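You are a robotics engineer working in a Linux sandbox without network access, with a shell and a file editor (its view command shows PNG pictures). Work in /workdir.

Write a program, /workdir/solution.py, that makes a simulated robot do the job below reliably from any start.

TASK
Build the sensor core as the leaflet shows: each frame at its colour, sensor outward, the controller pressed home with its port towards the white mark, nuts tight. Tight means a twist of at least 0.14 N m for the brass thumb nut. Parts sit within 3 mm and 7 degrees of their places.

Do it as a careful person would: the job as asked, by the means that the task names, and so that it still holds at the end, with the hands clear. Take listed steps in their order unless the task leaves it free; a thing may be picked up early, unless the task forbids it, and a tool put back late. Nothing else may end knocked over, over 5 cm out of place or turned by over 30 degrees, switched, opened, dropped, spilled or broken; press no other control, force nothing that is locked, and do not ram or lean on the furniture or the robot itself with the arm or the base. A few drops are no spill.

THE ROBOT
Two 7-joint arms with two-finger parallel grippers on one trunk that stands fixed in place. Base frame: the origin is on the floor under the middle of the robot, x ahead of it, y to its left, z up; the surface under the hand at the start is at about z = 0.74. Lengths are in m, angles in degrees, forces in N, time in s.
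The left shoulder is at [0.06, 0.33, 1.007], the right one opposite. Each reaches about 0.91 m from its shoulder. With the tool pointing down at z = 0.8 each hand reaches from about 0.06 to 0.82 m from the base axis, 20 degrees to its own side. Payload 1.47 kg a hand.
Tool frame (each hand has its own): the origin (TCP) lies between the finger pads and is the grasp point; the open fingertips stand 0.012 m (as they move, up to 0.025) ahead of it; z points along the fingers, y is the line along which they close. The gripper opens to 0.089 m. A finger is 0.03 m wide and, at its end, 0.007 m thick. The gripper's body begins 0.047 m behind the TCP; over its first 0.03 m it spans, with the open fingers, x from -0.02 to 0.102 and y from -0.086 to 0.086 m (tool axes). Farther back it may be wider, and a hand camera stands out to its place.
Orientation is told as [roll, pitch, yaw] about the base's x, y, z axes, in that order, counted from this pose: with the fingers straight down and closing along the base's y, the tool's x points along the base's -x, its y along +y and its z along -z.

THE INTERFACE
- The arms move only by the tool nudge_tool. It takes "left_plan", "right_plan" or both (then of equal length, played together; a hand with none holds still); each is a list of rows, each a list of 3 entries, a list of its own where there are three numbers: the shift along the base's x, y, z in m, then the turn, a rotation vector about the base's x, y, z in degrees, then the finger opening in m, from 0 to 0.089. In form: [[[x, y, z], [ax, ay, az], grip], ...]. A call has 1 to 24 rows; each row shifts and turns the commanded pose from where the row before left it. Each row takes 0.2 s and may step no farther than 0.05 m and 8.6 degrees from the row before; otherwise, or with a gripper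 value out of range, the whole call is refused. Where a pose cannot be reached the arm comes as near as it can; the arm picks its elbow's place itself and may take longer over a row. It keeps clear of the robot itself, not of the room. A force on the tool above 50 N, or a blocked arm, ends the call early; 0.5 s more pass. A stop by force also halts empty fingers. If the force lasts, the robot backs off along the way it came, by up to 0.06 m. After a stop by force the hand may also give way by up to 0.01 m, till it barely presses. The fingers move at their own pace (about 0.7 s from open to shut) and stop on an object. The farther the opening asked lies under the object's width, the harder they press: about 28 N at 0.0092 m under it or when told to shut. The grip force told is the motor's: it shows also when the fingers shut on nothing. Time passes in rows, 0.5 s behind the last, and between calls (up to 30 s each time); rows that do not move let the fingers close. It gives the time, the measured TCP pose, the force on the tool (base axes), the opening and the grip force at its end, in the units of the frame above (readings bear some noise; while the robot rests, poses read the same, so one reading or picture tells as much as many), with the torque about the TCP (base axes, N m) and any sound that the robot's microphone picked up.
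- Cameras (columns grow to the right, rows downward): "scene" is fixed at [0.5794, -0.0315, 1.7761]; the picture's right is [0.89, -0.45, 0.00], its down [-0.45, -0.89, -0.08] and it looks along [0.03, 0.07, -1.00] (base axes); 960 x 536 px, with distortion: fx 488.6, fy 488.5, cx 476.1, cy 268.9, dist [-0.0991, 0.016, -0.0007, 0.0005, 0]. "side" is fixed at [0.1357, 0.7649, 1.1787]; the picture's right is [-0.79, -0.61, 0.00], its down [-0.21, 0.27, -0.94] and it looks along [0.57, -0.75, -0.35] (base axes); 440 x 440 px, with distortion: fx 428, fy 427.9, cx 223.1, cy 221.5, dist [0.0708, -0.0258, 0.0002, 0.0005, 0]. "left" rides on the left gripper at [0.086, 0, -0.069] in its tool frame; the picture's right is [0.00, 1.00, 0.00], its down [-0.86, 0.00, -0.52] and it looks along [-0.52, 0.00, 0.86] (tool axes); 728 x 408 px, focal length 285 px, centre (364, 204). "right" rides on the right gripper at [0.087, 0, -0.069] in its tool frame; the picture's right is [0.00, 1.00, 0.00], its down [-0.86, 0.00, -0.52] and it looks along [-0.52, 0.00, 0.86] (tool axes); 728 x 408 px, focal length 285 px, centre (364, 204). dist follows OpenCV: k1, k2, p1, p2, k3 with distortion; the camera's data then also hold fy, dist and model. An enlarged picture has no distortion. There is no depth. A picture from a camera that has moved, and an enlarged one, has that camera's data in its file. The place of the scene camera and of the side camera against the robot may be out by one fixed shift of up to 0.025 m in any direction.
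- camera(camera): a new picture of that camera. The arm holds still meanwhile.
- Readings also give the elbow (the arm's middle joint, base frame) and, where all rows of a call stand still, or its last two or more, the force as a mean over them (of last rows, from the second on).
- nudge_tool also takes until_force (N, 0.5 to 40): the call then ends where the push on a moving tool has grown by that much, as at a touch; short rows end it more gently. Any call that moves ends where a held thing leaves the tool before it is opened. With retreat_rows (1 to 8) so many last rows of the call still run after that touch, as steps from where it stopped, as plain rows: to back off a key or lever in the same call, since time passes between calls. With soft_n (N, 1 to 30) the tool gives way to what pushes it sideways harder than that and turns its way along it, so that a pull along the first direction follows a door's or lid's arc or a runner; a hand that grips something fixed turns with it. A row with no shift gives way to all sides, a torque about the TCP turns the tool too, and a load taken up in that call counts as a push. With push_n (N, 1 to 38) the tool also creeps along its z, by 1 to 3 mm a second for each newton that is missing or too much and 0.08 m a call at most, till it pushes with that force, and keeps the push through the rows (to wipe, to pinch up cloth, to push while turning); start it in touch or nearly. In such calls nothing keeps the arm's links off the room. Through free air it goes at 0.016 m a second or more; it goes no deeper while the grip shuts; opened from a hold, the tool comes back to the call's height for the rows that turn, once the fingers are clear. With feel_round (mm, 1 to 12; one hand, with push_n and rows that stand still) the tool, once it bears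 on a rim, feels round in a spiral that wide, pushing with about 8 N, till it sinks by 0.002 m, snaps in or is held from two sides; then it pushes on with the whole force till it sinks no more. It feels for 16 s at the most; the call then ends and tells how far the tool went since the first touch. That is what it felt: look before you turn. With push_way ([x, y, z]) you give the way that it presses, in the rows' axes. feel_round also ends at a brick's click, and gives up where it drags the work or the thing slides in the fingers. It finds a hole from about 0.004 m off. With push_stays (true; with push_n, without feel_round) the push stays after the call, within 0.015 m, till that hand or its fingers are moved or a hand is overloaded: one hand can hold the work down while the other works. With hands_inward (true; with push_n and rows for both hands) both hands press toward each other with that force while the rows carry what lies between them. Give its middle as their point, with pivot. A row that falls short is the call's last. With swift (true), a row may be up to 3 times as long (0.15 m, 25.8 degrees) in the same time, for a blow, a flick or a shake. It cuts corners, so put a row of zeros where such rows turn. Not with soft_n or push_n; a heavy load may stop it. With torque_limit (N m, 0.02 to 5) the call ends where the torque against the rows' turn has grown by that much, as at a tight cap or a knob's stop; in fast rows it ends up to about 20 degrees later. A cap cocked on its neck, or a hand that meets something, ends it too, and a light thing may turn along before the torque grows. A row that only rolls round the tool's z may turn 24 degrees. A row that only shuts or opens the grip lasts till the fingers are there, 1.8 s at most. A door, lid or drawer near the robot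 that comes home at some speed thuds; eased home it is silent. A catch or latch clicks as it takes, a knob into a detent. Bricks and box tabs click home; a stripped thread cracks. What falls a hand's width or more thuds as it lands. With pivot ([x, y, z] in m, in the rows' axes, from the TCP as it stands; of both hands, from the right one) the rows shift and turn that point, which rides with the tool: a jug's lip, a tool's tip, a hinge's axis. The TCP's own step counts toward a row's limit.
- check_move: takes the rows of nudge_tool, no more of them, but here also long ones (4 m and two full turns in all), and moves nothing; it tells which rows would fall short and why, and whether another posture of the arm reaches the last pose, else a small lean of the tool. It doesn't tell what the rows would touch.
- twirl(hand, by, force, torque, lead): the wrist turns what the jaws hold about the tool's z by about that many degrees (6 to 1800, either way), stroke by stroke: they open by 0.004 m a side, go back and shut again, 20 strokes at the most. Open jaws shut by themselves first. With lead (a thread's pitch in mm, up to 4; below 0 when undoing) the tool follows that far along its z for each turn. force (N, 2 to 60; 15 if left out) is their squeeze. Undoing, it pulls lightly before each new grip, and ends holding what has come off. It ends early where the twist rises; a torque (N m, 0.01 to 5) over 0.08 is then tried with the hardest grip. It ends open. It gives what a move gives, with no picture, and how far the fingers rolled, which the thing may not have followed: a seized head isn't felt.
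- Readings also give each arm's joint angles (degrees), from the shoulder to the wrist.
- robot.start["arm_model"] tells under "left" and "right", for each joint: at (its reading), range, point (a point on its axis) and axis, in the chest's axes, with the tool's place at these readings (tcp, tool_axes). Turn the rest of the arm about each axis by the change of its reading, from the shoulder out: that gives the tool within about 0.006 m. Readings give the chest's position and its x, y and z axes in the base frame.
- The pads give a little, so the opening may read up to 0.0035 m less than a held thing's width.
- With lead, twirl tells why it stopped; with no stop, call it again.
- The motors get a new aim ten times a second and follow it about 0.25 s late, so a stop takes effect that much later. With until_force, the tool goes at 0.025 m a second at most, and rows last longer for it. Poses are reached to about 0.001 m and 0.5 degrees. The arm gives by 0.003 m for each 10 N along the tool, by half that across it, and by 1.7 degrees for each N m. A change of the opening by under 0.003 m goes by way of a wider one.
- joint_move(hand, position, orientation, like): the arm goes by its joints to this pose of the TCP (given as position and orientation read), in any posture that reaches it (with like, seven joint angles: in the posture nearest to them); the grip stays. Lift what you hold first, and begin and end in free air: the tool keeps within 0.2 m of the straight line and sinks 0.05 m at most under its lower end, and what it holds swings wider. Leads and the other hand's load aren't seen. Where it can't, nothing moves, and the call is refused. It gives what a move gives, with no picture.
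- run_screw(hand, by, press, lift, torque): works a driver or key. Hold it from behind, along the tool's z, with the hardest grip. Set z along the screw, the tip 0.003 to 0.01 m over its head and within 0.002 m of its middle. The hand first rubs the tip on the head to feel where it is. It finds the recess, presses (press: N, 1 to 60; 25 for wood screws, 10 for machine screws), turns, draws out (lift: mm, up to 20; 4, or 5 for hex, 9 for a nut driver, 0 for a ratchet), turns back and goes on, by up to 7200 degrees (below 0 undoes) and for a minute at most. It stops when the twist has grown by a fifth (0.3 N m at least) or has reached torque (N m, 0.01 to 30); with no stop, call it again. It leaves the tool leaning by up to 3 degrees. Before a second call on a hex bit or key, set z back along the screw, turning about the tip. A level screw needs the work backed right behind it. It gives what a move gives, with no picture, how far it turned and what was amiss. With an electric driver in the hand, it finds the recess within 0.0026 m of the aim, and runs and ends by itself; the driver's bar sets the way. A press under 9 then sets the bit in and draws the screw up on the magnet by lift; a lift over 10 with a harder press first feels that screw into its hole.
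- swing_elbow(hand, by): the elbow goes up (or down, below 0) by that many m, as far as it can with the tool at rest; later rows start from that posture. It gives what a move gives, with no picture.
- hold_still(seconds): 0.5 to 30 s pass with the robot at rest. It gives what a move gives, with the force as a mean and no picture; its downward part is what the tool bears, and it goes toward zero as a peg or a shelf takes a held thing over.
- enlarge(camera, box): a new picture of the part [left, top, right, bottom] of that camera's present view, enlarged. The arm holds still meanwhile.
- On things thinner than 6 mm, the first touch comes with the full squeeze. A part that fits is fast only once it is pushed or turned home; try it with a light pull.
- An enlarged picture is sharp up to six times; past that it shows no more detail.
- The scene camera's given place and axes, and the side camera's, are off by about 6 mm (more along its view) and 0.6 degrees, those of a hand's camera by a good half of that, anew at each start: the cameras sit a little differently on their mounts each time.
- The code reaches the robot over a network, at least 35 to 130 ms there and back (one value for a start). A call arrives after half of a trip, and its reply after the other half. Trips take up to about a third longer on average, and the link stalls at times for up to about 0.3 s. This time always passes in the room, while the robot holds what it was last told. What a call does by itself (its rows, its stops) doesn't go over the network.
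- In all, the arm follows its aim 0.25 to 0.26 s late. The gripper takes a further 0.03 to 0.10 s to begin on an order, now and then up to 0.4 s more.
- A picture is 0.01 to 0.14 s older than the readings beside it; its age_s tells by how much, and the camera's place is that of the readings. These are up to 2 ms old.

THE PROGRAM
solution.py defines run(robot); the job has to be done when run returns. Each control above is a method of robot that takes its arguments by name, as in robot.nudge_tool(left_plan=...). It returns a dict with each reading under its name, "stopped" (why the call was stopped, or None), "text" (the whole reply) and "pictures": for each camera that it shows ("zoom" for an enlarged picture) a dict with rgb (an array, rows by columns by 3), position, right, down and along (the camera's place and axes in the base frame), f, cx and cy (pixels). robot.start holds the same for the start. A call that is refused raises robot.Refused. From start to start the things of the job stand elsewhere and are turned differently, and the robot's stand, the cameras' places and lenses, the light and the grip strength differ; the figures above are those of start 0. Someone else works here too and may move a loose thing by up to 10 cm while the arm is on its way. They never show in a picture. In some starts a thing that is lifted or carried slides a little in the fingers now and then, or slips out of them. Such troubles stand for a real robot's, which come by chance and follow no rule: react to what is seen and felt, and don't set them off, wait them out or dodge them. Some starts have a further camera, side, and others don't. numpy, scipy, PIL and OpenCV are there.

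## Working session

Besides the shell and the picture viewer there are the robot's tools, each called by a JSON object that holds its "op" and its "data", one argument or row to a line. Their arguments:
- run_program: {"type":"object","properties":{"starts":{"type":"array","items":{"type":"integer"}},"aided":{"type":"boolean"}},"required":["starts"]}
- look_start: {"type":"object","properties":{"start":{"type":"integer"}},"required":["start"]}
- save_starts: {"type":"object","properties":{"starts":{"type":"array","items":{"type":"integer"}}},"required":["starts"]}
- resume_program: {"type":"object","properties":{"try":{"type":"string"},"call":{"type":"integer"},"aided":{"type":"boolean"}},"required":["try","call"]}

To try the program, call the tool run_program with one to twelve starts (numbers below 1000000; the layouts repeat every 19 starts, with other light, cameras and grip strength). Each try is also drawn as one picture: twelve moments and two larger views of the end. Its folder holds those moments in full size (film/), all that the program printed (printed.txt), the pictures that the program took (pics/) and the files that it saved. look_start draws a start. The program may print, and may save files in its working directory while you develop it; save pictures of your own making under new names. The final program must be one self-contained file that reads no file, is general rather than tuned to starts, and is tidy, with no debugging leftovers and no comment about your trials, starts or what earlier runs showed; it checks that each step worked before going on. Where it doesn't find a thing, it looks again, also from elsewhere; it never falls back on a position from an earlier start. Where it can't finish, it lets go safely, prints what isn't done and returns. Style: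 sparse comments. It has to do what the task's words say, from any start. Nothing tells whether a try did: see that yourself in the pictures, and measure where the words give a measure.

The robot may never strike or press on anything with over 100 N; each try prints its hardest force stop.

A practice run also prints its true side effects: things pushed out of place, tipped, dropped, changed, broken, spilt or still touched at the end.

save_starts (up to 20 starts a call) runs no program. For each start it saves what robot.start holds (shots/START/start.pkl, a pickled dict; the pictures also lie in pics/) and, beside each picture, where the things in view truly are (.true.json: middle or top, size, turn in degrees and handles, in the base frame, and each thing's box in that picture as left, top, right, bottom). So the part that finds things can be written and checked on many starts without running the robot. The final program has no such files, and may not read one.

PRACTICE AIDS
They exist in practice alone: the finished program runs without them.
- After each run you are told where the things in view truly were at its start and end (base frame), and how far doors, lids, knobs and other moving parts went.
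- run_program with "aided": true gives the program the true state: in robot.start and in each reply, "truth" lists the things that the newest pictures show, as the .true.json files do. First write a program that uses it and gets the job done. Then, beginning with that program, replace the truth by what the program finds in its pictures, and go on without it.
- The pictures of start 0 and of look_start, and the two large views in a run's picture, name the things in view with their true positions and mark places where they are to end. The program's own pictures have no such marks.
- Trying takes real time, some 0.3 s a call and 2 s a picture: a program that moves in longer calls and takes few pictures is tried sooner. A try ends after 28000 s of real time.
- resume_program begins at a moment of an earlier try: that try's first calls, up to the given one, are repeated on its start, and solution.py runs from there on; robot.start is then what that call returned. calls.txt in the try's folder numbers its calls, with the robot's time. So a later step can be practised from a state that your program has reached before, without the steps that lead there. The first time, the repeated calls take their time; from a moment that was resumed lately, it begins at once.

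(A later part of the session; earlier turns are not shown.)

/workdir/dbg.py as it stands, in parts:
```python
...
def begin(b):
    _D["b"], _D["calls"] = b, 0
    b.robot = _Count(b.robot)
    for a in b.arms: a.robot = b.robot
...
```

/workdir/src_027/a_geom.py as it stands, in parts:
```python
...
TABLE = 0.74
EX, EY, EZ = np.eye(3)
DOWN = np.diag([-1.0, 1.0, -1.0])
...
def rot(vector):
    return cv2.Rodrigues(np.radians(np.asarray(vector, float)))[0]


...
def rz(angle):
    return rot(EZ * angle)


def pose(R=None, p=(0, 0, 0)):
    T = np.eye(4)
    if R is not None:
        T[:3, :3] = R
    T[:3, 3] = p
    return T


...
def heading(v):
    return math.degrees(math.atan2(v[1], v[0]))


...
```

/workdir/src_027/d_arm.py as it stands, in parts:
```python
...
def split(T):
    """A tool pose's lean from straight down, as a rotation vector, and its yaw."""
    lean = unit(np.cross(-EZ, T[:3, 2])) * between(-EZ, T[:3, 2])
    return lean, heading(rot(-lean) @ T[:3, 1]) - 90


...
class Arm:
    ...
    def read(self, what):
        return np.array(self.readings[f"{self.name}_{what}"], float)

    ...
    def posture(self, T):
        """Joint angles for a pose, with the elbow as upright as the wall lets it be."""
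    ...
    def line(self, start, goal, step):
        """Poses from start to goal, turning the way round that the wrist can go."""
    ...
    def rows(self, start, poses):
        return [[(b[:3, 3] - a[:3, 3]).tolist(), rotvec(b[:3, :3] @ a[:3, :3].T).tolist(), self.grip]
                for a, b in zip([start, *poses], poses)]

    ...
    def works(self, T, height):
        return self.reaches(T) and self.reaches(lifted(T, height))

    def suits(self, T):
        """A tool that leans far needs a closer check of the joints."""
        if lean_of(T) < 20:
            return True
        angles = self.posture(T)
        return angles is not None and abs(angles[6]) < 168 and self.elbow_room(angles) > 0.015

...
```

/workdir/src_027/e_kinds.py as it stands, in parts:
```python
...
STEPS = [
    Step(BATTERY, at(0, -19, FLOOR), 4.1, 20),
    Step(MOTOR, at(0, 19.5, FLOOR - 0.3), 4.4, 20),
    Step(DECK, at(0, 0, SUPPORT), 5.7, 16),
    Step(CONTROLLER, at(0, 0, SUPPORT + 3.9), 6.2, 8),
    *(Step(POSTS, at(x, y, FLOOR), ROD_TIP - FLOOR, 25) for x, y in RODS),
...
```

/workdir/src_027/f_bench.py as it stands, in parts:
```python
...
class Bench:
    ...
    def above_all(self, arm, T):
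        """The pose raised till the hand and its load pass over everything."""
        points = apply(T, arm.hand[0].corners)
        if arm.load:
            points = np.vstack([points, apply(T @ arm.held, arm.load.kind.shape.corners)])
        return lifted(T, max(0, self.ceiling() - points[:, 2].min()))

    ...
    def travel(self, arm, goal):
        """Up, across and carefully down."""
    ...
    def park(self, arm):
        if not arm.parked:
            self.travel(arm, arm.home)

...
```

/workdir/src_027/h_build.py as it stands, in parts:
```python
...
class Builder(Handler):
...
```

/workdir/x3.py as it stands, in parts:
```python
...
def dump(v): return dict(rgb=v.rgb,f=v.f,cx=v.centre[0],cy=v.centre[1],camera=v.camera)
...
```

View /workdir/runs/027_start23/film.png

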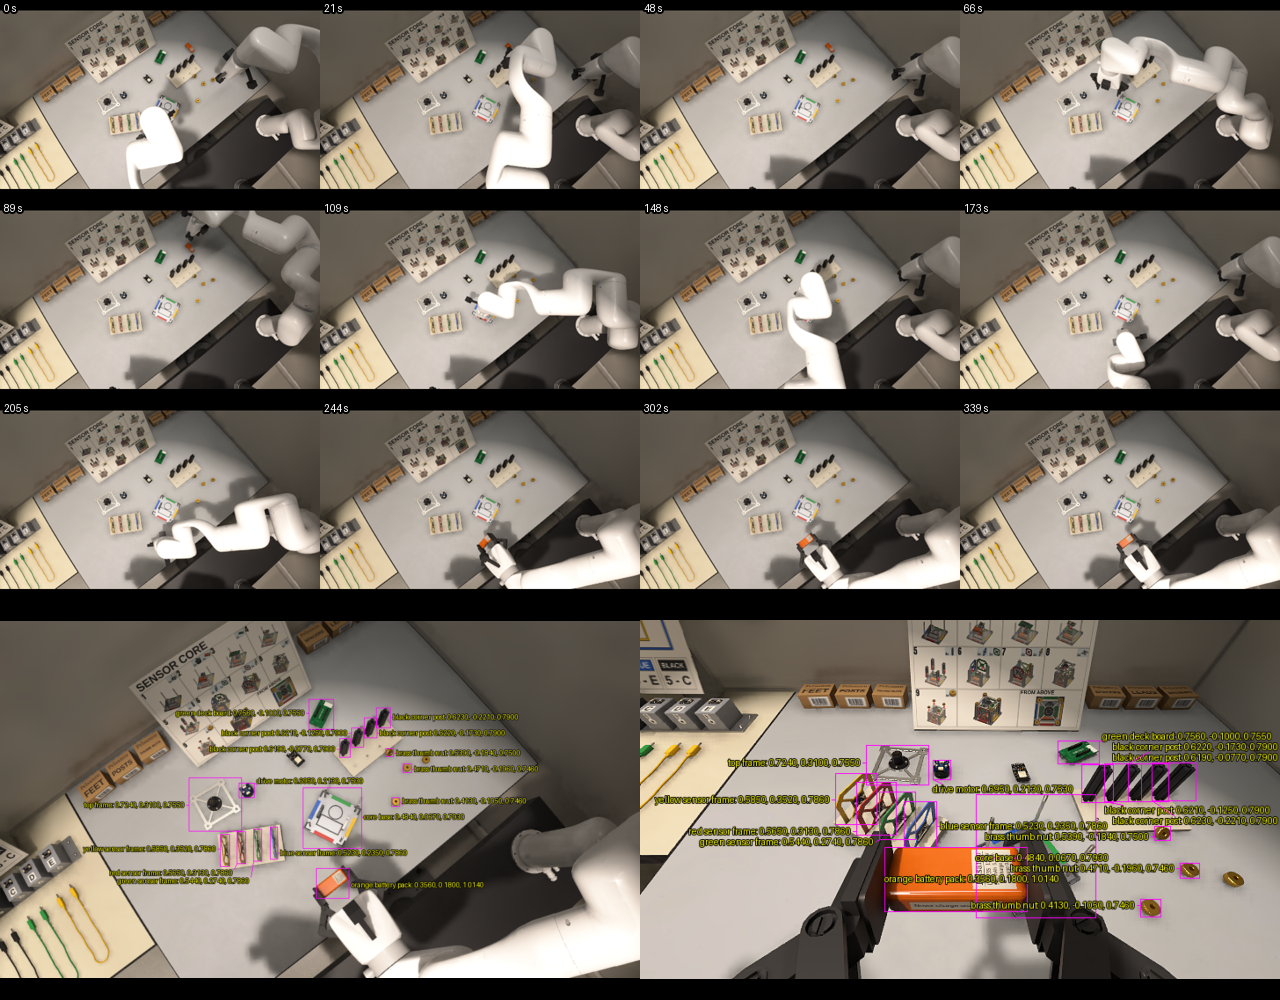

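```bash
cd /workdir && cat dbg.py; cat sc.py; cat s6.py; sed -n 135,175p runs/027_start23/calls.txt | tr '\n' ';'
```

```text
# ---- debugging
import pickle, time, os
_D = {"b": None, "n": 0, "t0": time.time()}
def _f(w):
    if isinstance(w, Thing): return f"<{w.kind.name} {_f(w.T)} s{w.score:.2f}>"
    if isinstance(w, np.ndarray) and w.shape == (4, 4):
        t = np.degrees(np.arccos(np.clip(w[2, 2], -1, 1)))
        return f"({w[0,3]*1e3:.1f},{w[1,3]*1e3:.1f},{w[2,3]*1e3:.1f}|{heading(w[:3,0]):.1f}" + (f" t{t:.1f})" if t > .05 else ")")
    if isinstance(w, np.ndarray): return "[" + " ".join(f"{v:.1f}" if abs(v) > 1 else f"{v:.2f}" for v in w.ravel()) + "]"
    if isinstance(w, (list, tuple)): return "[" + " ".join(map(_f, w)) + "]"
    if isinstance(w, Pinch): return f"w{w.width}"
    if isinstance(w, float): return f"{w:.3g}"
    return str(w)
def note(*words):
    b = _D["b"]
    with open("log.txt", "a") as f:
        f.write((f"{b.arms[0].readings['time']:.0f} #{_D['calls']} " + (f"[real {time.time() - _D['t0']:.0f} cpu {time.process_time():.0f}] " if str(words[0]).startswith("====") else "") if b else "") + " ".join(map(_f, words)) + "\n")
def keep(tag, **data):
    _D["n"] += 1
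    pickle.dump(data, open(f"k{_D['n']:03d}_{tag}.pkl", "wb"))
def snap(tag, views, things, others=()):
    _D["n"] += 1
    ims = []
    for v in views:
        im = (255 * (v.rgb[..., ::-1] / 255.) ** .75).astype(np.uint8)
        for group, col in ((others, (0, 255, 255)), (things, (255, 0, 255))):
            for t in group:
                hid = [o.body for o in _D["b"].things if o.kind is not t.kind or norm(o.middle - t.middle) > .025]
                for p in v.outline(*t.body, hid, 250)[1]: cv2.circle(im, tuple(((p - .5) * 16).astype(int)), 12, col, -1, cv2.LINE_AA, 4)
        ims.append(im)
    cv2.imwrite(f"k{_D['n']:03d}_{tag}.jpg", np.hstack(ims) if len(ims) < 3 else np.vstack([np.hstack(ims[:3]), np.hstack(ims[3:])]), [1, 88])
    data = dict(views=[dict(jpg=cv2.imencode(".jpg", v.rgb, [1, 96, 7, 0x111111])[1], f=v.f, cx=v.centre[0], cy=v.centre[1], camera=v.camera,
                            hiders=[(s.solids, T) for s, T in v.hiders]) for v in views],
                things=[(t.kind.name, t.T) for t in things], world=[(t.kind.name, t.T, t.seated, t.measured) for t in _D["b"].things])
    data["truth"] = _D.get("truth")
    pickle.dump(data, open(f"k{_D['n']:03d}_{tag}.pkl", "wb"))
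    note(f"  snap k{_D['n']:03d}_{tag}")
class _Count:
    def __init__(s, r): s._r = r
    def __getattr__(s, k):
        a = getattr(s._r, k)
        if k in ("start", "Refused"): return a
        def g(**kw):
            _D["calls"] += 1
            if time.time() - _D["t0"] > _D.get("limit", 7800):
                _D["limit"] = 1e9
                raise Lost("out of real time")
            r = a(**kw)
            if r.get("truth"): _D["truth"] = r["truth"]
            for line in r.get("text", "").split("\n"):
                if any(w in line for w in ("sound", "heard", "click", "thud", "microphone", "crack", "slid", "left the")): note("SOUND", line, [k for k in r if not k.startswith(("left", "right"))])
            if "right_elbow" in r:
                with open("poses.txt", "a") as f:
                    f.write(repr((_D["calls"], k, {n: r[n] for n in r if n.startswith(("left_", "right_")) or n in ("time", "stopped")}, kw)) + "\n")
            return r
        return g
def begin(b):
    _D["b"], _D["calls"] = b, 0
    b.robot = _Count(b.robot)
    for a in b.arms: a.robot = b.robot
def only(b): pass
_run = run
def run(robot):
    try:
        _run(robot)
    except Exception as e:
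        import traceback
        note("CRASH", traceback.format_exc()); print("CRASH", repr(e))
POS = {0: [0.3783, -0.1016, 1.0829], 1: [0.3774, -0.2674, 1.0797], 2: [0.4326, -0.1648, 1.0305], 3: [0.4464, -0.1217, 0.9914], 4: [0.3786, -0.1, 1.0736], 5: [0.4907, -0.0722, 0.9842], 6: [0.4316, -0.2712, 1.0768], 7: [0.4094, -0.216, 1.033], 8: [0.4382, -0.1489, 1.0552], 9: [0.4347, -0.1597, 1.0672], 10: [0.4216, -0.1912, 1.0773], 11: [0.4203, -0.1941, 1.015], 12: [0.4048, -0.2242, 1.0818], 13: [0.4411, -0.1397, 1.0079], 14: [0.4561, -0.0787, 0.9839], 15: [0.4406, -0.142, 1.0468], 16: [0.354, -0.2979, 1.0928], 17: [0.447, -0.1198, 0.9979], 18: [0.4138, -0.2074, 1.0508]}

def scenario(b, PLAN):
    n = min(POS, key=lambda n: norm(np.array(POS[n]) - b.robot.start["right_position"]))
    if norm(np.array(POS[n]) - b.robot.start["right_position"]) > 0.0006 or n not in PLAN:
        return
    idx, drops = PLAN[n]
    note("scenario", n)
    _D["limit"] = PLAN.get("limit", 2700)
    chosen, persist0 = [STEPS[i] for i in idx], b.persist
    b.left = lambda: [s for s in chosen if s not in b.done]
    def flip(step):
        kind = step.kind; rests, target0 = kind.rests, b.target
        over = next(r for r in rests if r[2, 2] < -0.99)
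        kind.rests, b.target = [over] + [r for r in rests if r is not over], lambda *a: None
        try:
            for _ in range(4):
                thing = b.find(kind)
                if thing.T[2, 2] < -0.9:
                    break
                try:
                    grasp = b.choose(thing, step); b.pick(thing, grasp); b.lift(grasp.arm); b.set_down(grasp.arm)
                except Trouble as t:
                    note("FLIP trouble", t); b.recover(lambda thing: True)
        finally:
            kind.rests, b.target = rests, target0
        note("FLIPPED", thing)
    def persist(action, *args, **kw):
        if action != b.attempt:
            return persist0(action, *args, **kw)
        _D["step"] = args[0]
        try:
            if args[0].kind.name in drops.get("flip", ()):
                flip(args[0])
            persist0(action, *args, tries=10)
        except Lost as e:
            note("GAVE UP", e)
            if "real time" in str(e): raise
            chosen.remove(args[0]); b.finish()
    b.persist = persist
    lift0 = b.lift
    def lift(arm, height=0.025):
        lift0(arm, height)
        todo = drops.get(arm.load.kind.name.split()[0])
        target = todo and todo[0] and todo[0][0] in ("hover", "near") and b.target(hold_of(arm), arm.load, _D["step"])
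        if todo and todo[0] and todo[0][0] in ("hover", "near") and not target:
            return
        spec = todo.pop(0) if todo else None
        if target:
            hover = lifted(b.core.T @ target[1] @ inv(arm.held), _D["step"].entry * MM + 0.016)
            way = unit((arm.aim - hover)[:3, 3] * (1, 1, 0))
            if spec[0] == "hover":
                b.travel(arm, hover); rows = arm.rows(arm.aim, [arm.aim])
            else:
                b.travel(arm, b.above_all(arm, shifted(hover, way * (spec[1] + 0.04))))
                rows = arm.rows(arm.aim, arm.line(arm.aim, shifted(arm.aim, way * -0.05), 0.015))
            for r in rows[-3:]: r[2] = arm.pinch.width * MM + 0.005
            arm.play(rows); b.robot.hold_still(seconds=1); arm.fingers(0)
            note("DROPPED", spec, arm.gap)
            b.check_hold(arm)
        elif spec:
            up, far = spec
            top = b.above_all(arm, arm.aim)
            top = lifted(arm.aim, (top - arm.aim)[2, 3] * (1 if up == "core" else up))
            rows = arm.rows(arm.aim, arm.line(arm.aim, top, 0.02))
            if up == "core":
                arm.play(rows); b.check_hold(arm)
                goal = shifted(arm.aim, (apply(b.core.T, np.r_[far, 0] * MM) - arm.load.middle) * (1, 1, 0))
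                b.travel(arm, goal)
                rows = arm.rows(arm.aim, [arm.aim])
            elif far:
                arm.play(rows); b.check_hold(arm)
                way = unit((b.core.middle - arm.load.middle) * (1, 1, 0))
                rows = arm.rows(arm.aim, arm.line(arm.aim, shifted(arm.aim, way * (far + 0.07)), 0.035))
            for r in rows[-3 if far else -2:]: r[2] = arm.pinch.width * MM + 0.005
            arm.play(rows)
            b.robot.hold_still(seconds=1)
            arm.fingers(0)
            note("DROPPED", spec, arm.gap)
            b.check_hold(arm)
    b.lift = lift
POS = {0: [0.3783, -0.1016, 1.0829], 1: [0.3774, -0.2674, 1.0797], 2: [0.4326, -0.1648, 1.0305], 3: [0.4464, -0.1217, 0.9914], 4: [0.3786, -0.1, 1.0736], 5: [0.4907, -0.0722, 0.9842], 6: [0.4316, -0.2712, 1.0768], 7: [0.4094, -0.216, 1.033], 8: [0.4382, -0.1489, 1.0552], 9: [0.4347, -0.1597, 1.0672], 10: [0.4216, -0.1912, 1.0773], 11: [0.4203, -0.1941, 1.015], 12: [0.4048, -0.2242, 1.0818], 13: [0.4411, -0.1397, 1.0079], 14: [0.4561, -0.0787, 0.9839], 15: [0.4406, -0.142, 1.0468], 16: [0.354, -0.2979, 1.0928], 17: [0.447, -0.1198, 0.9979], 18: [0.4138, -0.2074, 1.0508]}

def scenario(b, PLAN):
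    n = min(POS, key=lambda n: norm(np.array(POS[n]) - b.robot.start["right_position"]))
    if norm(np.array(POS[n]) - b.robot.start["right_position"]) > 0.0006 or n not in PLAN:
        return
    idx, drops = PLAN[n]
    note("scenario", n)
    _D["limit"] = PLAN.get("limit", 2700)
    chosen, persist0 = [STEPS[i] for i in idx], b.persist
    b.left = lambda: [s for s in chosen if s not in b.done]
    def flip(step):
        kind = step.kind; rests, target0 = kind.rests, b.target
        over = next(r for r in rests if r[2, 2] < -0.99)
        kind.rests, b.target = [over] + [r for r in rests if r is not over], lambda *a: None
        try:
            for _ in range(4):
                thing = b.find(kind)
                if thing.T[2, 2] < -0.9:
                    break
                try:
                    grasp = b.choose(thing, step); b.pick(thing, grasp); b.lift(grasp.arm); b.set_down(grasp.arm)
                except Trouble as t:
                    note("FLIP trouble", t); b.recover(lambda thing: True)
        finally:
            kind.rests, b.target = rests, target0
        note("FLIPPED", thing)
    def persist(action, *args, **kw):
        if action != b.attempt:
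            return persist0(action, *args, **kw)
        _D["step"] = args[0]
        try:
            if args[0].kind.name in drops.get("flip", ()):
                flip(args[0])
            persist0(action, *args, tries=10)
        except Lost as e:
            note("GAVE UP", e)
            if "real time" in str(e): raise
            chosen.remove(args[0]); b.finish()
    b.persist = persist
    lift0 = b.lift
    def lift(arm, height=0.025):
        lift0(arm, height)
        todo = drops.get(arm.load.kind.name.split()[0])
        target = todo and todo[0] and todo[0][0] in ("hover", "near") and b.target(hold_of(arm), arm.load, _D["step"])
        if todo and todo[0] and todo[0][0] in ("hover", "near") and not target:
            return
        spec = todo.pop(0) if todo else None
        if target:
            hover = lifted(b.core.T @ target[1] @ inv(arm.held), _D["step"].entry * MM + 0.016)
            way = unit((arm.aim - hover)[:3, 3] * (1, 1, 0))
            if spec[0] == "hover":
                b.travel(arm, hover); rows = arm.rows(arm.aim, [arm.aim])
            else:
                b.travel(arm, b.above_all(arm, shifted(hover, way * (spec[1] + 0.04))))
                rows = arm.rows(arm.aim, arm.line(arm.aim, shifted(arm.aim, way * -0.05), 0.015))
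            for r in rows[-3:]: r[2] = arm.pinch.width * MM + 0.005
            arm.play(rows); b.robot.hold_still(seconds=1); arm.fingers(0)
            note("DROPPED", spec, arm.gap)
            b.check_hold(arm)
        elif spec:
            up, far = spec
            top = b.above_all(arm, arm.aim)
            top = lifted(arm.aim, (top - arm.aim)[2, 3] * (1 if up == "core" else up))
            rows = arm.rows(arm.aim, arm.line(arm.aim, top, 0.02))
            if up == "core":
                arm.play(rows); b.check_hold(arm)
                goal = shifted(arm.aim, (apply(b.core.T, np.r_[far, 0] * MM) - arm.load.middle) * (1, 1, 0))
                b.travel(arm, goal)
                rows = arm.rows(arm.aim, [arm.aim])
            elif far:
                arm.play(rows); b.check_hold(arm)
                way = unit((b.core.middle - arm.load.middle) * (1, 1, 0))
                rows = arm.rows(arm.aim, arm.line(arm.aim, shifted(arm.aim, way * (far + 0.07)), 0.035))
            for r in rows[-3 if far else -2:]: r[2] = arm.pinch.width * MM + 0.005
            arm.play(rows)
            b.robot.hold_still(seconds=1)
            arm.fingers(0)
            note("DROPPED", spec, arm.gap)
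            b.check_hold(arm)
    b.lift = lift

P4 = [4, 5, 6, 7]
def only(b):
    H, N = ("hover", 0), "near"
    scenario(b, {
        "limit": 6600,
        5: ([0, 1, 2, 3], dict(battery=[(N, 0.03), (N, 0), H], motor=[(N, 0.03), (N, 0), H], deck=[(N, 0.03), (N, 0), H], controller=[(N, 0.03), (N, 0), H])),
        11: ([0, 1, 2, 3] + P4, dict(post=[H, None, (N, 0.03), None, (N, 0.06), H, None, (N, 0.02), (N, 0.05)])),
        0: ([2, 3] + P4 + [8, 9, 10, 11], dict(blue=[(N, 0.03), H], green=[(N, 0.02)], red=[(N, 0.04), H], yellow=[(N, 0.03), H])),
        7: ([2, 3] + P4 + [8, 9, 10, 11, 12, 13, 14], dict(top=[(N, 0.02), H], nut=[H, (N, 0.03), None, (N, 0.06), (N, 0.015)])),
    })
135 207.7 s nudge_tool;136 208.5 s nudge_tool;137 209.2 s nudge_tool;138 210.0 s nudge_tool;139 211.6 s nudge_tool;140 213.4 s nudge_tool;141 215.9 s nudge_tool;142 218.9 s joint_move;143 221.1 s nudge_tool;144 221.9 s nudge_tool;145 222.7 s nudge_tool;146 224.4 s nudge_tool;147 226.1 s nudge_tool;148 226.9 s nudge_tool;149 228.6 s nudge_tool;150 230.3 s nudge_tool;151 231.1 s nudge_tool;152 232.5 s nudge_tool;153 233.3 s nudge_tool;154 235.0 s nudge_tool;155 236.7 s nudge_tool;156 237.4 s nudge_tool;157 239.2 s nudge_tool;158 240.9 s nudge_tool;159 241.6 s nudge_tool;160 243.1 s nudge_tool;161 243.9 s nudge_tool;162 245.6 s nudge_tool;163 247.1 s nudge_tool;164 247.8 s nudge_tool;165 249.6 s nudge_tool;166 251.1 s nudge_tool;167 251.8 s nudge_tool;168 253.3 s nudge_tool;169 254.1 s nudge_tool;170 255.6 s nudge_tool;171 257.1 s nudge_tool;172 257.9 s nudge_tool;173 259.6 s nudge_tool;174 261.2 s nudge_tool;175 262.0 s nudge_tool;
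```

```bash
cd /workdir && cat > s7.py <<'E'

def only(b):
    _D["limit"] = 600
    b.left = lambda: [s for s in STEPS[:1] if s not in b.done]
E
./mk s7.py
```

```text
unused ['os']
```

{"op": "run_program", "data": {
  "starts": [23]
}}

```text
start 23: the program ran to its end; ended at 144 s after 111 calls; force stops 0; side effects: none; picture: runs/028_start23/film.png
truly, at the start (base frame, m): core base middle [0.484, 0.067, 0.793], turned -154.0 degrees; yellow sensor frame middle [0.585, 0.352, 0.786], turned -28.0 degrees; red sensor frame middle [0.565, 0.313, 0.786], turned -28.0 degrees; green sensor frame middle [0.544, 0.274, 0.786], turned -28.0 degrees; blue sensor frame middle [0.523, 0.235, 0.786], turned -28.0 degrees; black corner post middle [0.619, -0.077, 0.79], turned -89.0 degrees; black corner post middle [0.621, -0.125, 0.79], turned -89.0 degrees; black corner post middle [0.622, -0.173, 0.79], turned -89.0 degrees; black corner post middle [0.623, -0.221, 0.79], turned -89.0 degrees; orange battery pack middle [0.697, -0.28, 0.748], turned -177.0 degrees; drive motor middle [0.695, 0.213, 0.753], turned 177.0 degrees; green deck board middle [0.756, -0.1, 0.755], turned -62.0 degrees; top frame middle [0.724, 0.31, 0.755], turned -96.0 degrees; brass thumb nut middle [0.413, -0.105, 0.746], turned -119.0 degrees; brass thumb nut middle [0.471, -0.196, 0.746], turned -129.0 degrees; brass thumb nut middle [0.539, -0.184, 0.75], turned 34.0 degrees
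truly, at the end (base frame, m): core base middle [0.484, 0.067, 0.793], turned -154.0 degrees; yellow sensor frame middle [0.585, 0.352, 0.786], turned -28.0 degrees; red sensor frame middle [0.565, 0.313, 0.786], turned -28.0 degrees; green sensor frame middle [0.544, 0.274, 0.786], turned -28.0 degrees; blue sensor frame middle [0.523, 0.235, 0.786], turned -28.0 degrees; black corner post middle [0.619, -0.077, 0.79], turned -89.0 degrees; black corner post middle [0.621, -0.125, 0.79], turned -89.0 degrees; black corner post middle [0.622, -0.173, 0.79], turned -89.0 degrees; black corner post middle [0.623, -0.221, 0.79], turned -89.0 degrees; orange battery pack middle [0.476, 0.084, 0.756], turned -154.0 degrees; drive motor middle [0.695, 0.213, 0.753], turned 177.0 degrees; green deck board middle [0.756, -0.1, 0.755], turned -62.0 degrees; top frame middle [0.724, 0.31, 0.755], turned -96.0 degrees; brass thumb nut middle [0.413, -0.105, 0.746], turned -119.0 degrees; brass thumb nut middle [0.471, -0.196, 0.746], turned -129.0 degrees; brass thumb nut middle [0.539, -0.184, 0.75], turned 34.0 degrees
The sensor core is built.
```

```bash
cd /workdir && cat > solution.py <<'E'
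def run(robot):
    s = robot.start
    print({k: s[k] for k in s if k.startswith("right_") or k in ("time", "stopped")})
    print([l for l in s["text"].split("\n") if not l.startswith(("left_", "right_", "chest", "time"))])
E
```

```text
(no output)
```

{"op": "resume_program", "data": {
  "try": "027_start23",
  "call": 141
}}

```text
start 23: the program ran to its end; ended at 216 s after 0 calls; force stops 0; side effects: co pack is still touched; picture: runs/029_start23/film.png
truly, at the start (base frame, m): core base middle [0.484, 0.067, 0.793], turned -154.0 degrees; yellow sensor frame middle [0.585, 0.352, 0.786], turned -28.0 degrees; red sensor frame middle [0.565, 0.313, 0.786], turned -28.0 degrees; green sensor frame middle [0.544, 0.274, 0.786], turned -28.0 degrees; blue sensor frame middle [0.523, 0.235, 0.786], turned -28.0 degrees; black corner post middle [0.619, -0.077, 0.79], turned -89.0 degrees; black corner post middle [0.621, -0.125, 0.79], turned -89.0 degrees; black corner post middle [0.622, -0.173, 0.79], turned -89.0 degrees; black corner post middle [0.623, -0.221, 0.79], turned -89.0 degrees; orange battery pack middle [0.697, -0.28, 0.748], turned -177.0 degrees; drive motor middle [0.695, 0.213, 0.753], turned 177.0 degrees; green deck board middle [0.756, -0.1, 0.755], turned -62.0 degrees; top frame middle [0.724, 0.31, 0.755], turned -96.0 degrees; brass thumb nut middle [0.413, -0.105, 0.746], turned -119.0 degrees; brass thumb nut middle [0.471, -0.196, 0.746], turned -129.0 degrees; brass thumb nut middle [0.539, -0.184, 0.75], turned 34.0 degrees
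truly, at the end (base frame, m): core base middle [0.484, 0.067, 0.793], turned -154.0 degrees; yellow sensor frame middle [0.585, 0.352, 0.786], turned -28.0 degrees; red sensor frame middle [0.565, 0.313, 0.786], turned -28.0 degrees; green sensor frame middle [0.544, 0.274, 0.786], turned -28.0 degrees; blue sensor frame middle [0.523, 0.235, 0.786], turned -28.0 degrees; black corner post middle [0.619, -0.077, 0.79], turned -89.0 degrees; black corner post middle [0.621, -0.125, 0.79], turned -89.0 degrees; black corner post middle [0.622, -0.173, 0.79], turned -89.0 degrees; black corner post middle [0.623, -0.221, 0.79], turned -89.0 degrees; orange battery pack middle [0.362, 0.185, 0.887], turned 64.0 degrees; drive motor middle [0.695, 0.213, 0.753], turned 177.0 degrees; green deck board middle [0.756, -0.1, 0.755], turned -62.0 degrees; top frame middle [0.724, 0.31, 0.755], turned -96.0 degrees; brass thumb nut middle [0.413, -0.105, 0.746], turned -119.0 degrees; brass thumb nut middle [0.471, -0.196, 0.746], turned -129.0 degrees; brass thumb nut middle [0.539, -0.184, 0.75], turned 34.0 degrees
{'stopped': None, 'time': 215.9, 'right_position': [0.3573, 0.1875, 0.8965], 'right_orientation': [0.1, -4.8, -26.2], 'right_ft_force': [-0.4, -0.1, -0.3], 'right_torque': [-0.01, 0.01, 0.01], 'right_finger_gap': 0.0631, 'right_grip_force': 21.3, 'right_joint angles': [61.1, 27.7, 0.8, 91.5, -6.0, 60.6, -89.0], 'right_elbow': [0.1481, -0.1726, 1.2404]}
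["right joints allow a turn about the tool's z of: [300.0, -90.0]"]
```

{"op": "resume_program", "data": {
  "try": "027_start23",
  "call": 142
}}

```text
start 23: the program ran to its end; ended at 219 s after 0 calls; force stops 0; side effects: co pack is still touched; picture: runs/030_start23/film.png
truly, at the start (base frame, m): core base middle [0.484, 0.067, 0.793], turned -154.0 degrees; yellow sensor frame middle [0.585, 0.352, 0.786], turned -28.0 degrees; red sensor frame middle [0.565, 0.313, 0.786], turned -28.0 degrees; green sensor frame middle [0.544, 0.274, 0.786], turned -28.0 degrees; blue sensor frame middle [0.523, 0.235, 0.786], turned -28.0 degrees; black corner post middle [0.619, -0.077, 0.79], turned -89.0 degrees; black corner post middle [0.621, -0.125, 0.79], turned -89.0 degrees; black corner post middle [0.622, -0.173, 0.79], turned -89.0 degrees; black corner post middle [0.623, -0.221, 0.79], turned -89.0 degrees; orange battery pack middle [0.697, -0.28, 0.748], turned -177.0 degrees; drive motor middle [0.695, 0.213, 0.753], turned 177.0 degrees; green deck board middle [0.756, -0.1, 0.755], turned -62.0 degrees; top frame middle [0.724, 0.31, 0.755], turned -96.0 degrees; brass thumb nut middle [0.413, -0.105, 0.746], turned -119.0 degrees; brass thumb nut middle [0.471, -0.196, 0.746], turned -129.0 degrees; brass thumb nut middle [0.539, -0.184, 0.75], turned 34.0 degrees
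truly, at the end (base frame, m): core base middle [0.484, 0.067, 0.793], turned -154.0 degrees; yellow sensor frame middle [0.585, 0.352, 0.786], turned -28.0 degrees; red sensor frame middle [0.565, 0.313, 0.786], turned -28.0 degrees; green sensor frame middle [0.544, 0.274, 0.786], turned -28.0 degrees; blue sensor frame middle [0.523, 0.235, 0.786], turned -28.0 degrees; black corner post middle [0.619, -0.077, 0.79], turned -89.0 degrees; black corner post middle [0.621, -0.125, 0.79], turned -89.0 degrees; black corner post middle [0.622, -0.173, 0.79], turned -89.0 degrees; black corner post middle [0.623, -0.221, 0.79], turned -89.0 degrees; orange battery pack middle [0.358, 0.179, 0.901], turned -16.0 degrees; drive motor middle [0.695, 0.213, 0.753], turned 177.0 degrees; green deck board middle [0.756, -0.1, 0.755], turned -62.0 degrees; top frame middle [0.724, 0.31, 0.755], turned -96.0 degrees; brass thumb nut middle [0.413, -0.105, 0.746], turned -119.0 degrees; brass thumb nut middle [0.471, -0.196, 0.746], turned -129.0 degrees; brass thumb nut middle [0.539, -0.184, 0.75], turned 34.0 degrees
{'stopped': None, 'time': 218.9, 'right_position': [0.3531, 0.1838, 0.91], 'right_orientation': [36.6, 6.9, -101.2], 'right_ft_force': [-0.5, -0.1, -0.5], 'right_torque': [-0.01, 0.0, 0.01], 'right_finger_gap': 0.0631, 'right_grip_force': 21.3, 'right_joint angles': [73.2, 20.4, -2.8, 107.0, -46.6, 50.6, 24.2], 'right_elbow': [0.1061, -0.1886, 1.2614]}
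[]
```

{"op": "resume_program", "data": {
  "try": "027_start23",
  "call": 146
}}

```text
start 23: the program ran to its end; ended at 224 s after 0 calls; force stops 0; side effects: co pack is still touched; picture: runs/031_start23/film.png
truly, at the start (base frame, m): core base middle [0.484, 0.067, 0.793], turned -154.0 degrees; yellow sensor frame middle [0.585, 0.352, 0.786], turned -28.0 degrees; red sensor frame middle [0.565, 0.313, 0.786], turned -28.0 degrees; green sensor frame middle [0.544, 0.274, 0.786], turned -28.0 degrees; blue sensor frame middle [0.523, 0.235, 0.786], turned -28.0 degrees; black corner post middle [0.619, -0.077, 0.79], turned -89.0 degrees; black corner post middle [0.621, -0.125, 0.79], turned -89.0 degrees; black corner post middle [0.622, -0.173, 0.79], turned -89.0 degrees; black corner post middle [0.623, -0.221, 0.79], turned -89.0 degrees; orange battery pack middle [0.697, -0.28, 0.748], turned -177.0 degrees; drive motor middle [0.695, 0.213, 0.753], turned 177.0 degrees; green deck board middle [0.756, -0.1, 0.755], turned -62.0 degrees; top frame middle [0.724, 0.31, 0.755], turned -96.0 degrees; brass thumb nut middle [0.413, -0.105, 0.746], turned -119.0 degrees; brass thumb nut middle [0.471, -0.196, 0.746], turned -129.0 degrees; brass thumb nut middle [0.539, -0.184, 0.75], turned 34.0 degrees
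truly, at the end (base frame, m): core base middle [0.484, 0.067, 0.793], turned -154.0 degrees; yellow sensor frame middle [0.585, 0.352, 0.786], turned -28.0 degrees; red sensor frame middle [0.565, 0.313, 0.786], turned -28.0 degrees; green sensor frame middle [0.544, 0.274, 0.786], turned -28.0 degrees; blue sensor frame middle [0.523, 0.235, 0.786], turned -28.0 degrees; black corner post middle [0.619, -0.077, 0.79], turned -89.0 degrees; black corner post middle [0.621, -0.125, 0.79], turned -89.0 degrees; black corner post middle [0.622, -0.173, 0.79], turned -89.0 degrees; black corner post middle [0.623, -0.221, 0.79], turned -89.0 degrees; orange battery pack middle [0.356, 0.18, 0.925], turned -61.0 degrees; drive motor middle [0.695, 0.213, 0.753], turned 177.0 degrees; green deck board middle [0.756, -0.1, 0.755], turned -62.0 degrees; top frame middle [0.724, 0.31, 0.755], turned -96.0 degrees; brass thumb nut middle [0.413, -0.105, 0.746], turned -119.0 degrees; brass thumb nut middle [0.471, -0.196, 0.746], turned -129.0 degrees; brass thumb nut middle [0.539, -0.184, 0.75], turned 34.0 degrees
{'stopped': None, 'time': 224.3, 'right_position': [0.3505, 0.1829, 0.9342], 'right_orientation': [41.1, 34.9, -124.3], 'right_ft_force': [-0.4, -0.2, -0.5], 'right_torque': [-0.01, 0.0, 0.01], 'right_finger_gap': 0.0631, 'right_grip_force': 21.3, 'right_joint angles': [82.6, 19.5, -8.1, 109.4, -62.0, 56.2, 72.2], 'right_elbow': [0.0861, -0.1876, 1.2644]}
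["right joints allow a turn about the tool's z of: [100.0, -250.0]"]
```

```bash
cd /workdir && cat > s8.py <<'E'

def run(robot):
    b = Builder(robot); begin(b)
    _D["limit"] = 1e9
    rng = np.random.default_rng(int(abs(robot.start["right_position"][1]) * 1e4))
    out = []
    for arm in b.arms: b.park(arm)
    t0 = time.time()
    for arm in b.arms:
        n = 0
        while n < 150 and time.time() - t0 < 420:
            x, y = rng.uniform(0.26, 0.62), rng.uniform(-0.38, 0.45)
            wrist = rng.uniform(20, 340)
            lean = EY * rng.choice([-60, -50, -40, -30, 30, 45, 60, 70]) if rng.random() < 0.75 else EX * rng.choice([-60, -35, 35, 60])
            T = pose(rz(heading((x, y, 0) - arm.shoulder) + arm.side * wrist) @ rot(lean) @ DOWN, (x, y, TABLE + 0.03))
            if not (arm.works(T, 0.14) and arm.suits(T)): continue
            n += 1
            over = b.above_all(arm, T)
            start, a0 = arm.T, arm.read("joint angles")
            size = os.path.getsize("log.txt") if os.path.exists("log.txt") else 0
            ok, chk = True, ""
            try:
                b.travel(arm, over)
                r = robot.check_move(**{arm.name + "_plan": arm.rows(over, arm.line(over, T, 0.02))})
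                chk = r["text"]
            except Trouble as t:
                ok = False
            log = open("log.txt").read()[size:] if os.path.exists("log.txt") else ""
            out.append(dict(arm=arm.name, T=T, over=over, ok=ok, chk=chk, log=log, start=start, a0=a0, a1=arm.read("joint angles"), want=arm.posture(over), end=arm.T))
            if not ok or rng.random() < 0.3:
                try: b.park(arm)
                except Trouble: out[-1]["nopark"] = True
        try: b.park(arm)
        except Trouble: print("no park")
    pickle.dump(out, open("reach.pkl", "wb"))
    print(len(out), sum(not o["ok"] for o in out), sum("refused" in o["log"] for o in out), sum("nopark" in o for o in out))
E
./mk s8.py
```

```text
unused []
```

{"op": "run_program", "data": {
  "starts": [23,4]
}}

```text
start 23: the program ran to its end; ended at 1471 s after 908 calls; force stops 0; side effects: none; picture: runs/032_start23/film.png
truly, at the start (base frame, m): core base middle [0.484, 0.067, 0.793], turned -154.0 degrees; yellow sensor frame middle [0.585, 0.352, 0.786], turned -28.0 degrees; red sensor frame middle [0.565, 0.313, 0.786], turned -28.0 degrees; green sensor frame middle [0.544, 0.274, 0.786], turned -28.0 degrees; blue sensor frame middle [0.523, 0.235, 0.786], turned -28.0 degrees; black corner post middle [0.619, -0.077, 0.79], turned -89.0 degrees; black corner post middle [0.621, -0.125, 0.79], turned -89.0 degrees; black corner post middle [0.622, -0.173, 0.79], turned -89.0 degrees; black corner post middle [0.623, -0.221, 0.79], turned -89.0 degrees; orange battery pack middle [0.697, -0.28, 0.748], turned -177.0 degrees; drive motor middle [0.695, 0.213, 0.753], turned 177.0 degrees; green deck board middle [0.756, -0.1, 0.755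], turned -62.0 degrees; top frame middle [0.724, 0.31, 0.755], turned -96.0 degrees; brass thumb nut middle [0.413, -0.105, 0.746], turned -119.0 degrees; brass thumb nut middle [0.471, -0.196, 0.746], turned -129.0 degrees; brass thumb nut middle [0.539, -0.184, 0.75], turned 34.0 degrees
truly, at the end (base frame, m): core base middle [0.484, 0.067, 0.793], turned -154.0 degrees; yellow sensor frame middle [0.585, 0.352, 0.786], turned -28.0 degrees; red sensor frame middle [0.565, 0.313, 0.786], turned -28.0 degrees; green sensor frame middle [0.544, 0.274, 0.786], turned -28.0 degrees; blue sensor frame middle [0.523, 0.235, 0.786], turned -28.0 degrees; black corner post middle [0.619, -0.077, 0.79], turned -89.0 degrees; black corner post middle [0.621, -0.125, 0.79], turned -89.0 degrees; black corner post middle [0.622, -0.173, 0.79], turned -89.0 degrees; black corner post middle [0.623, -0.221, 0.79], turned -89.0 degrees; orange battery pack middle [0.697, -0.28, 0.748], turned -177.0 degrees; drive motor middle [0.695, 0.213, 0.753], turned 177.0 degrees; green deck board middle [0.756, -0.1, 0.755], turned -62.0 degrees; top frame middle [0.724, 0.31, 0.755], turned -96.0 degrees; brass thumb nut middle [0.413, -0.105, 0.746], turned -119.0 degrees; brass thumb nut middle [0.471, -0.196, 0.746], turned -129.0 degrees; brass thumb nut middle [0.539, -0.184, 0.75], turned 34.0 degrees
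271 0 0 0

start 4: the program ran to its end; ended at 1476 s after 887 calls; force stops 0; side effects: none; picture: runs/032_start4/film.png
truly, at the start (base frame, m): core base middle [0.484, 0.067, 0.793], turned -154.0 degrees; yellow sensor frame middle [0.586, 0.351, 0.786], turned -28.0 degrees; red sensor frame middle [0.565, 0.312, 0.786], turned -28.0 degrees; green sensor frame middle [0.544, 0.274, 0.786], turned -28.0 degrees; blue sensor frame middle [0.523, 0.235, 0.786], turned -28.0 degrees; black corner post middle [0.619, -0.077, 0.79], turned -89.0 degrees; black corner post middle [0.621, -0.125, 0.79], turned -89.0 degrees; black corner post middle [0.622, -0.173, 0.79], turned -89.0 degrees; black corner post middle [0.623, -0.221, 0.79], turned -89.0 degrees; orange battery pack middle [0.697, -0.28, 0.748], turned -177.0 degrees; drive motor middle [0.695, 0.213, 0.753], turned 177.0 degrees; green deck board middle [0.755, -0.1, 0.755], turned -62.0 degrees; top frame middle [0.724, 0.31, 0.755], turned -96.0 degrees; brass thumb nut middle [0.413, -0.105, 0.746], turned -119.0 degrees; brass thumb nut middle [0.471, -0.197, 0.746], turned -129.0 degrees; brass thumb nut middle [0.539, -0.184, 0.75], turned 34.0 degrees
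truly, at the end (base frame, m): core base middle [0.503, 0.057, 0.793], turned -159.0 degrees; yellow sensor frame middle [0.586, 0.351, 0.786], turned -28.0 degrees; red sensor frame middle [0.565, 0.312, 0.786], turned -28.0 degrees; green sensor frame middle [0.544, 0.274, 0.786], turned -28.0 degrees; blue sensor frame middle [0.523, 0.235, 0.786], turned -28.0 degrees; black corner post middle [0.619, -0.077, 0.79], turned -89.0 degrees; black corner post middle [0.621, -0.125, 0.79], turned -89.0 degrees; black corner post middle [0.622, -0.173, 0.79], turned -89.0 degrees; black corner post middle [0.623, -0.221, 0.79], turned -89.0 degrees; orange battery pack middle [0.697, -0.28, 0.748], turned -177.0 degrees; drive motor middle [0.695, 0.213, 0.753], turned 177.0 degrees; green deck board middle [0.755, -0.1, 0.755], turned -62.0 degrees; top frame middle [0.724, 0.31, 0.755], turned -96.0 degrees; brass thumb nut middle [0.413, -0.105, 0.746], turned -119.0 degrees; brass thumb nut middle [0.471, -0.197, 0.746], turned -129.0 degrees; brass thumb nut middle [0.539, -0.184, 0.75], turned 34.0 degrees
251 0 4 0
```

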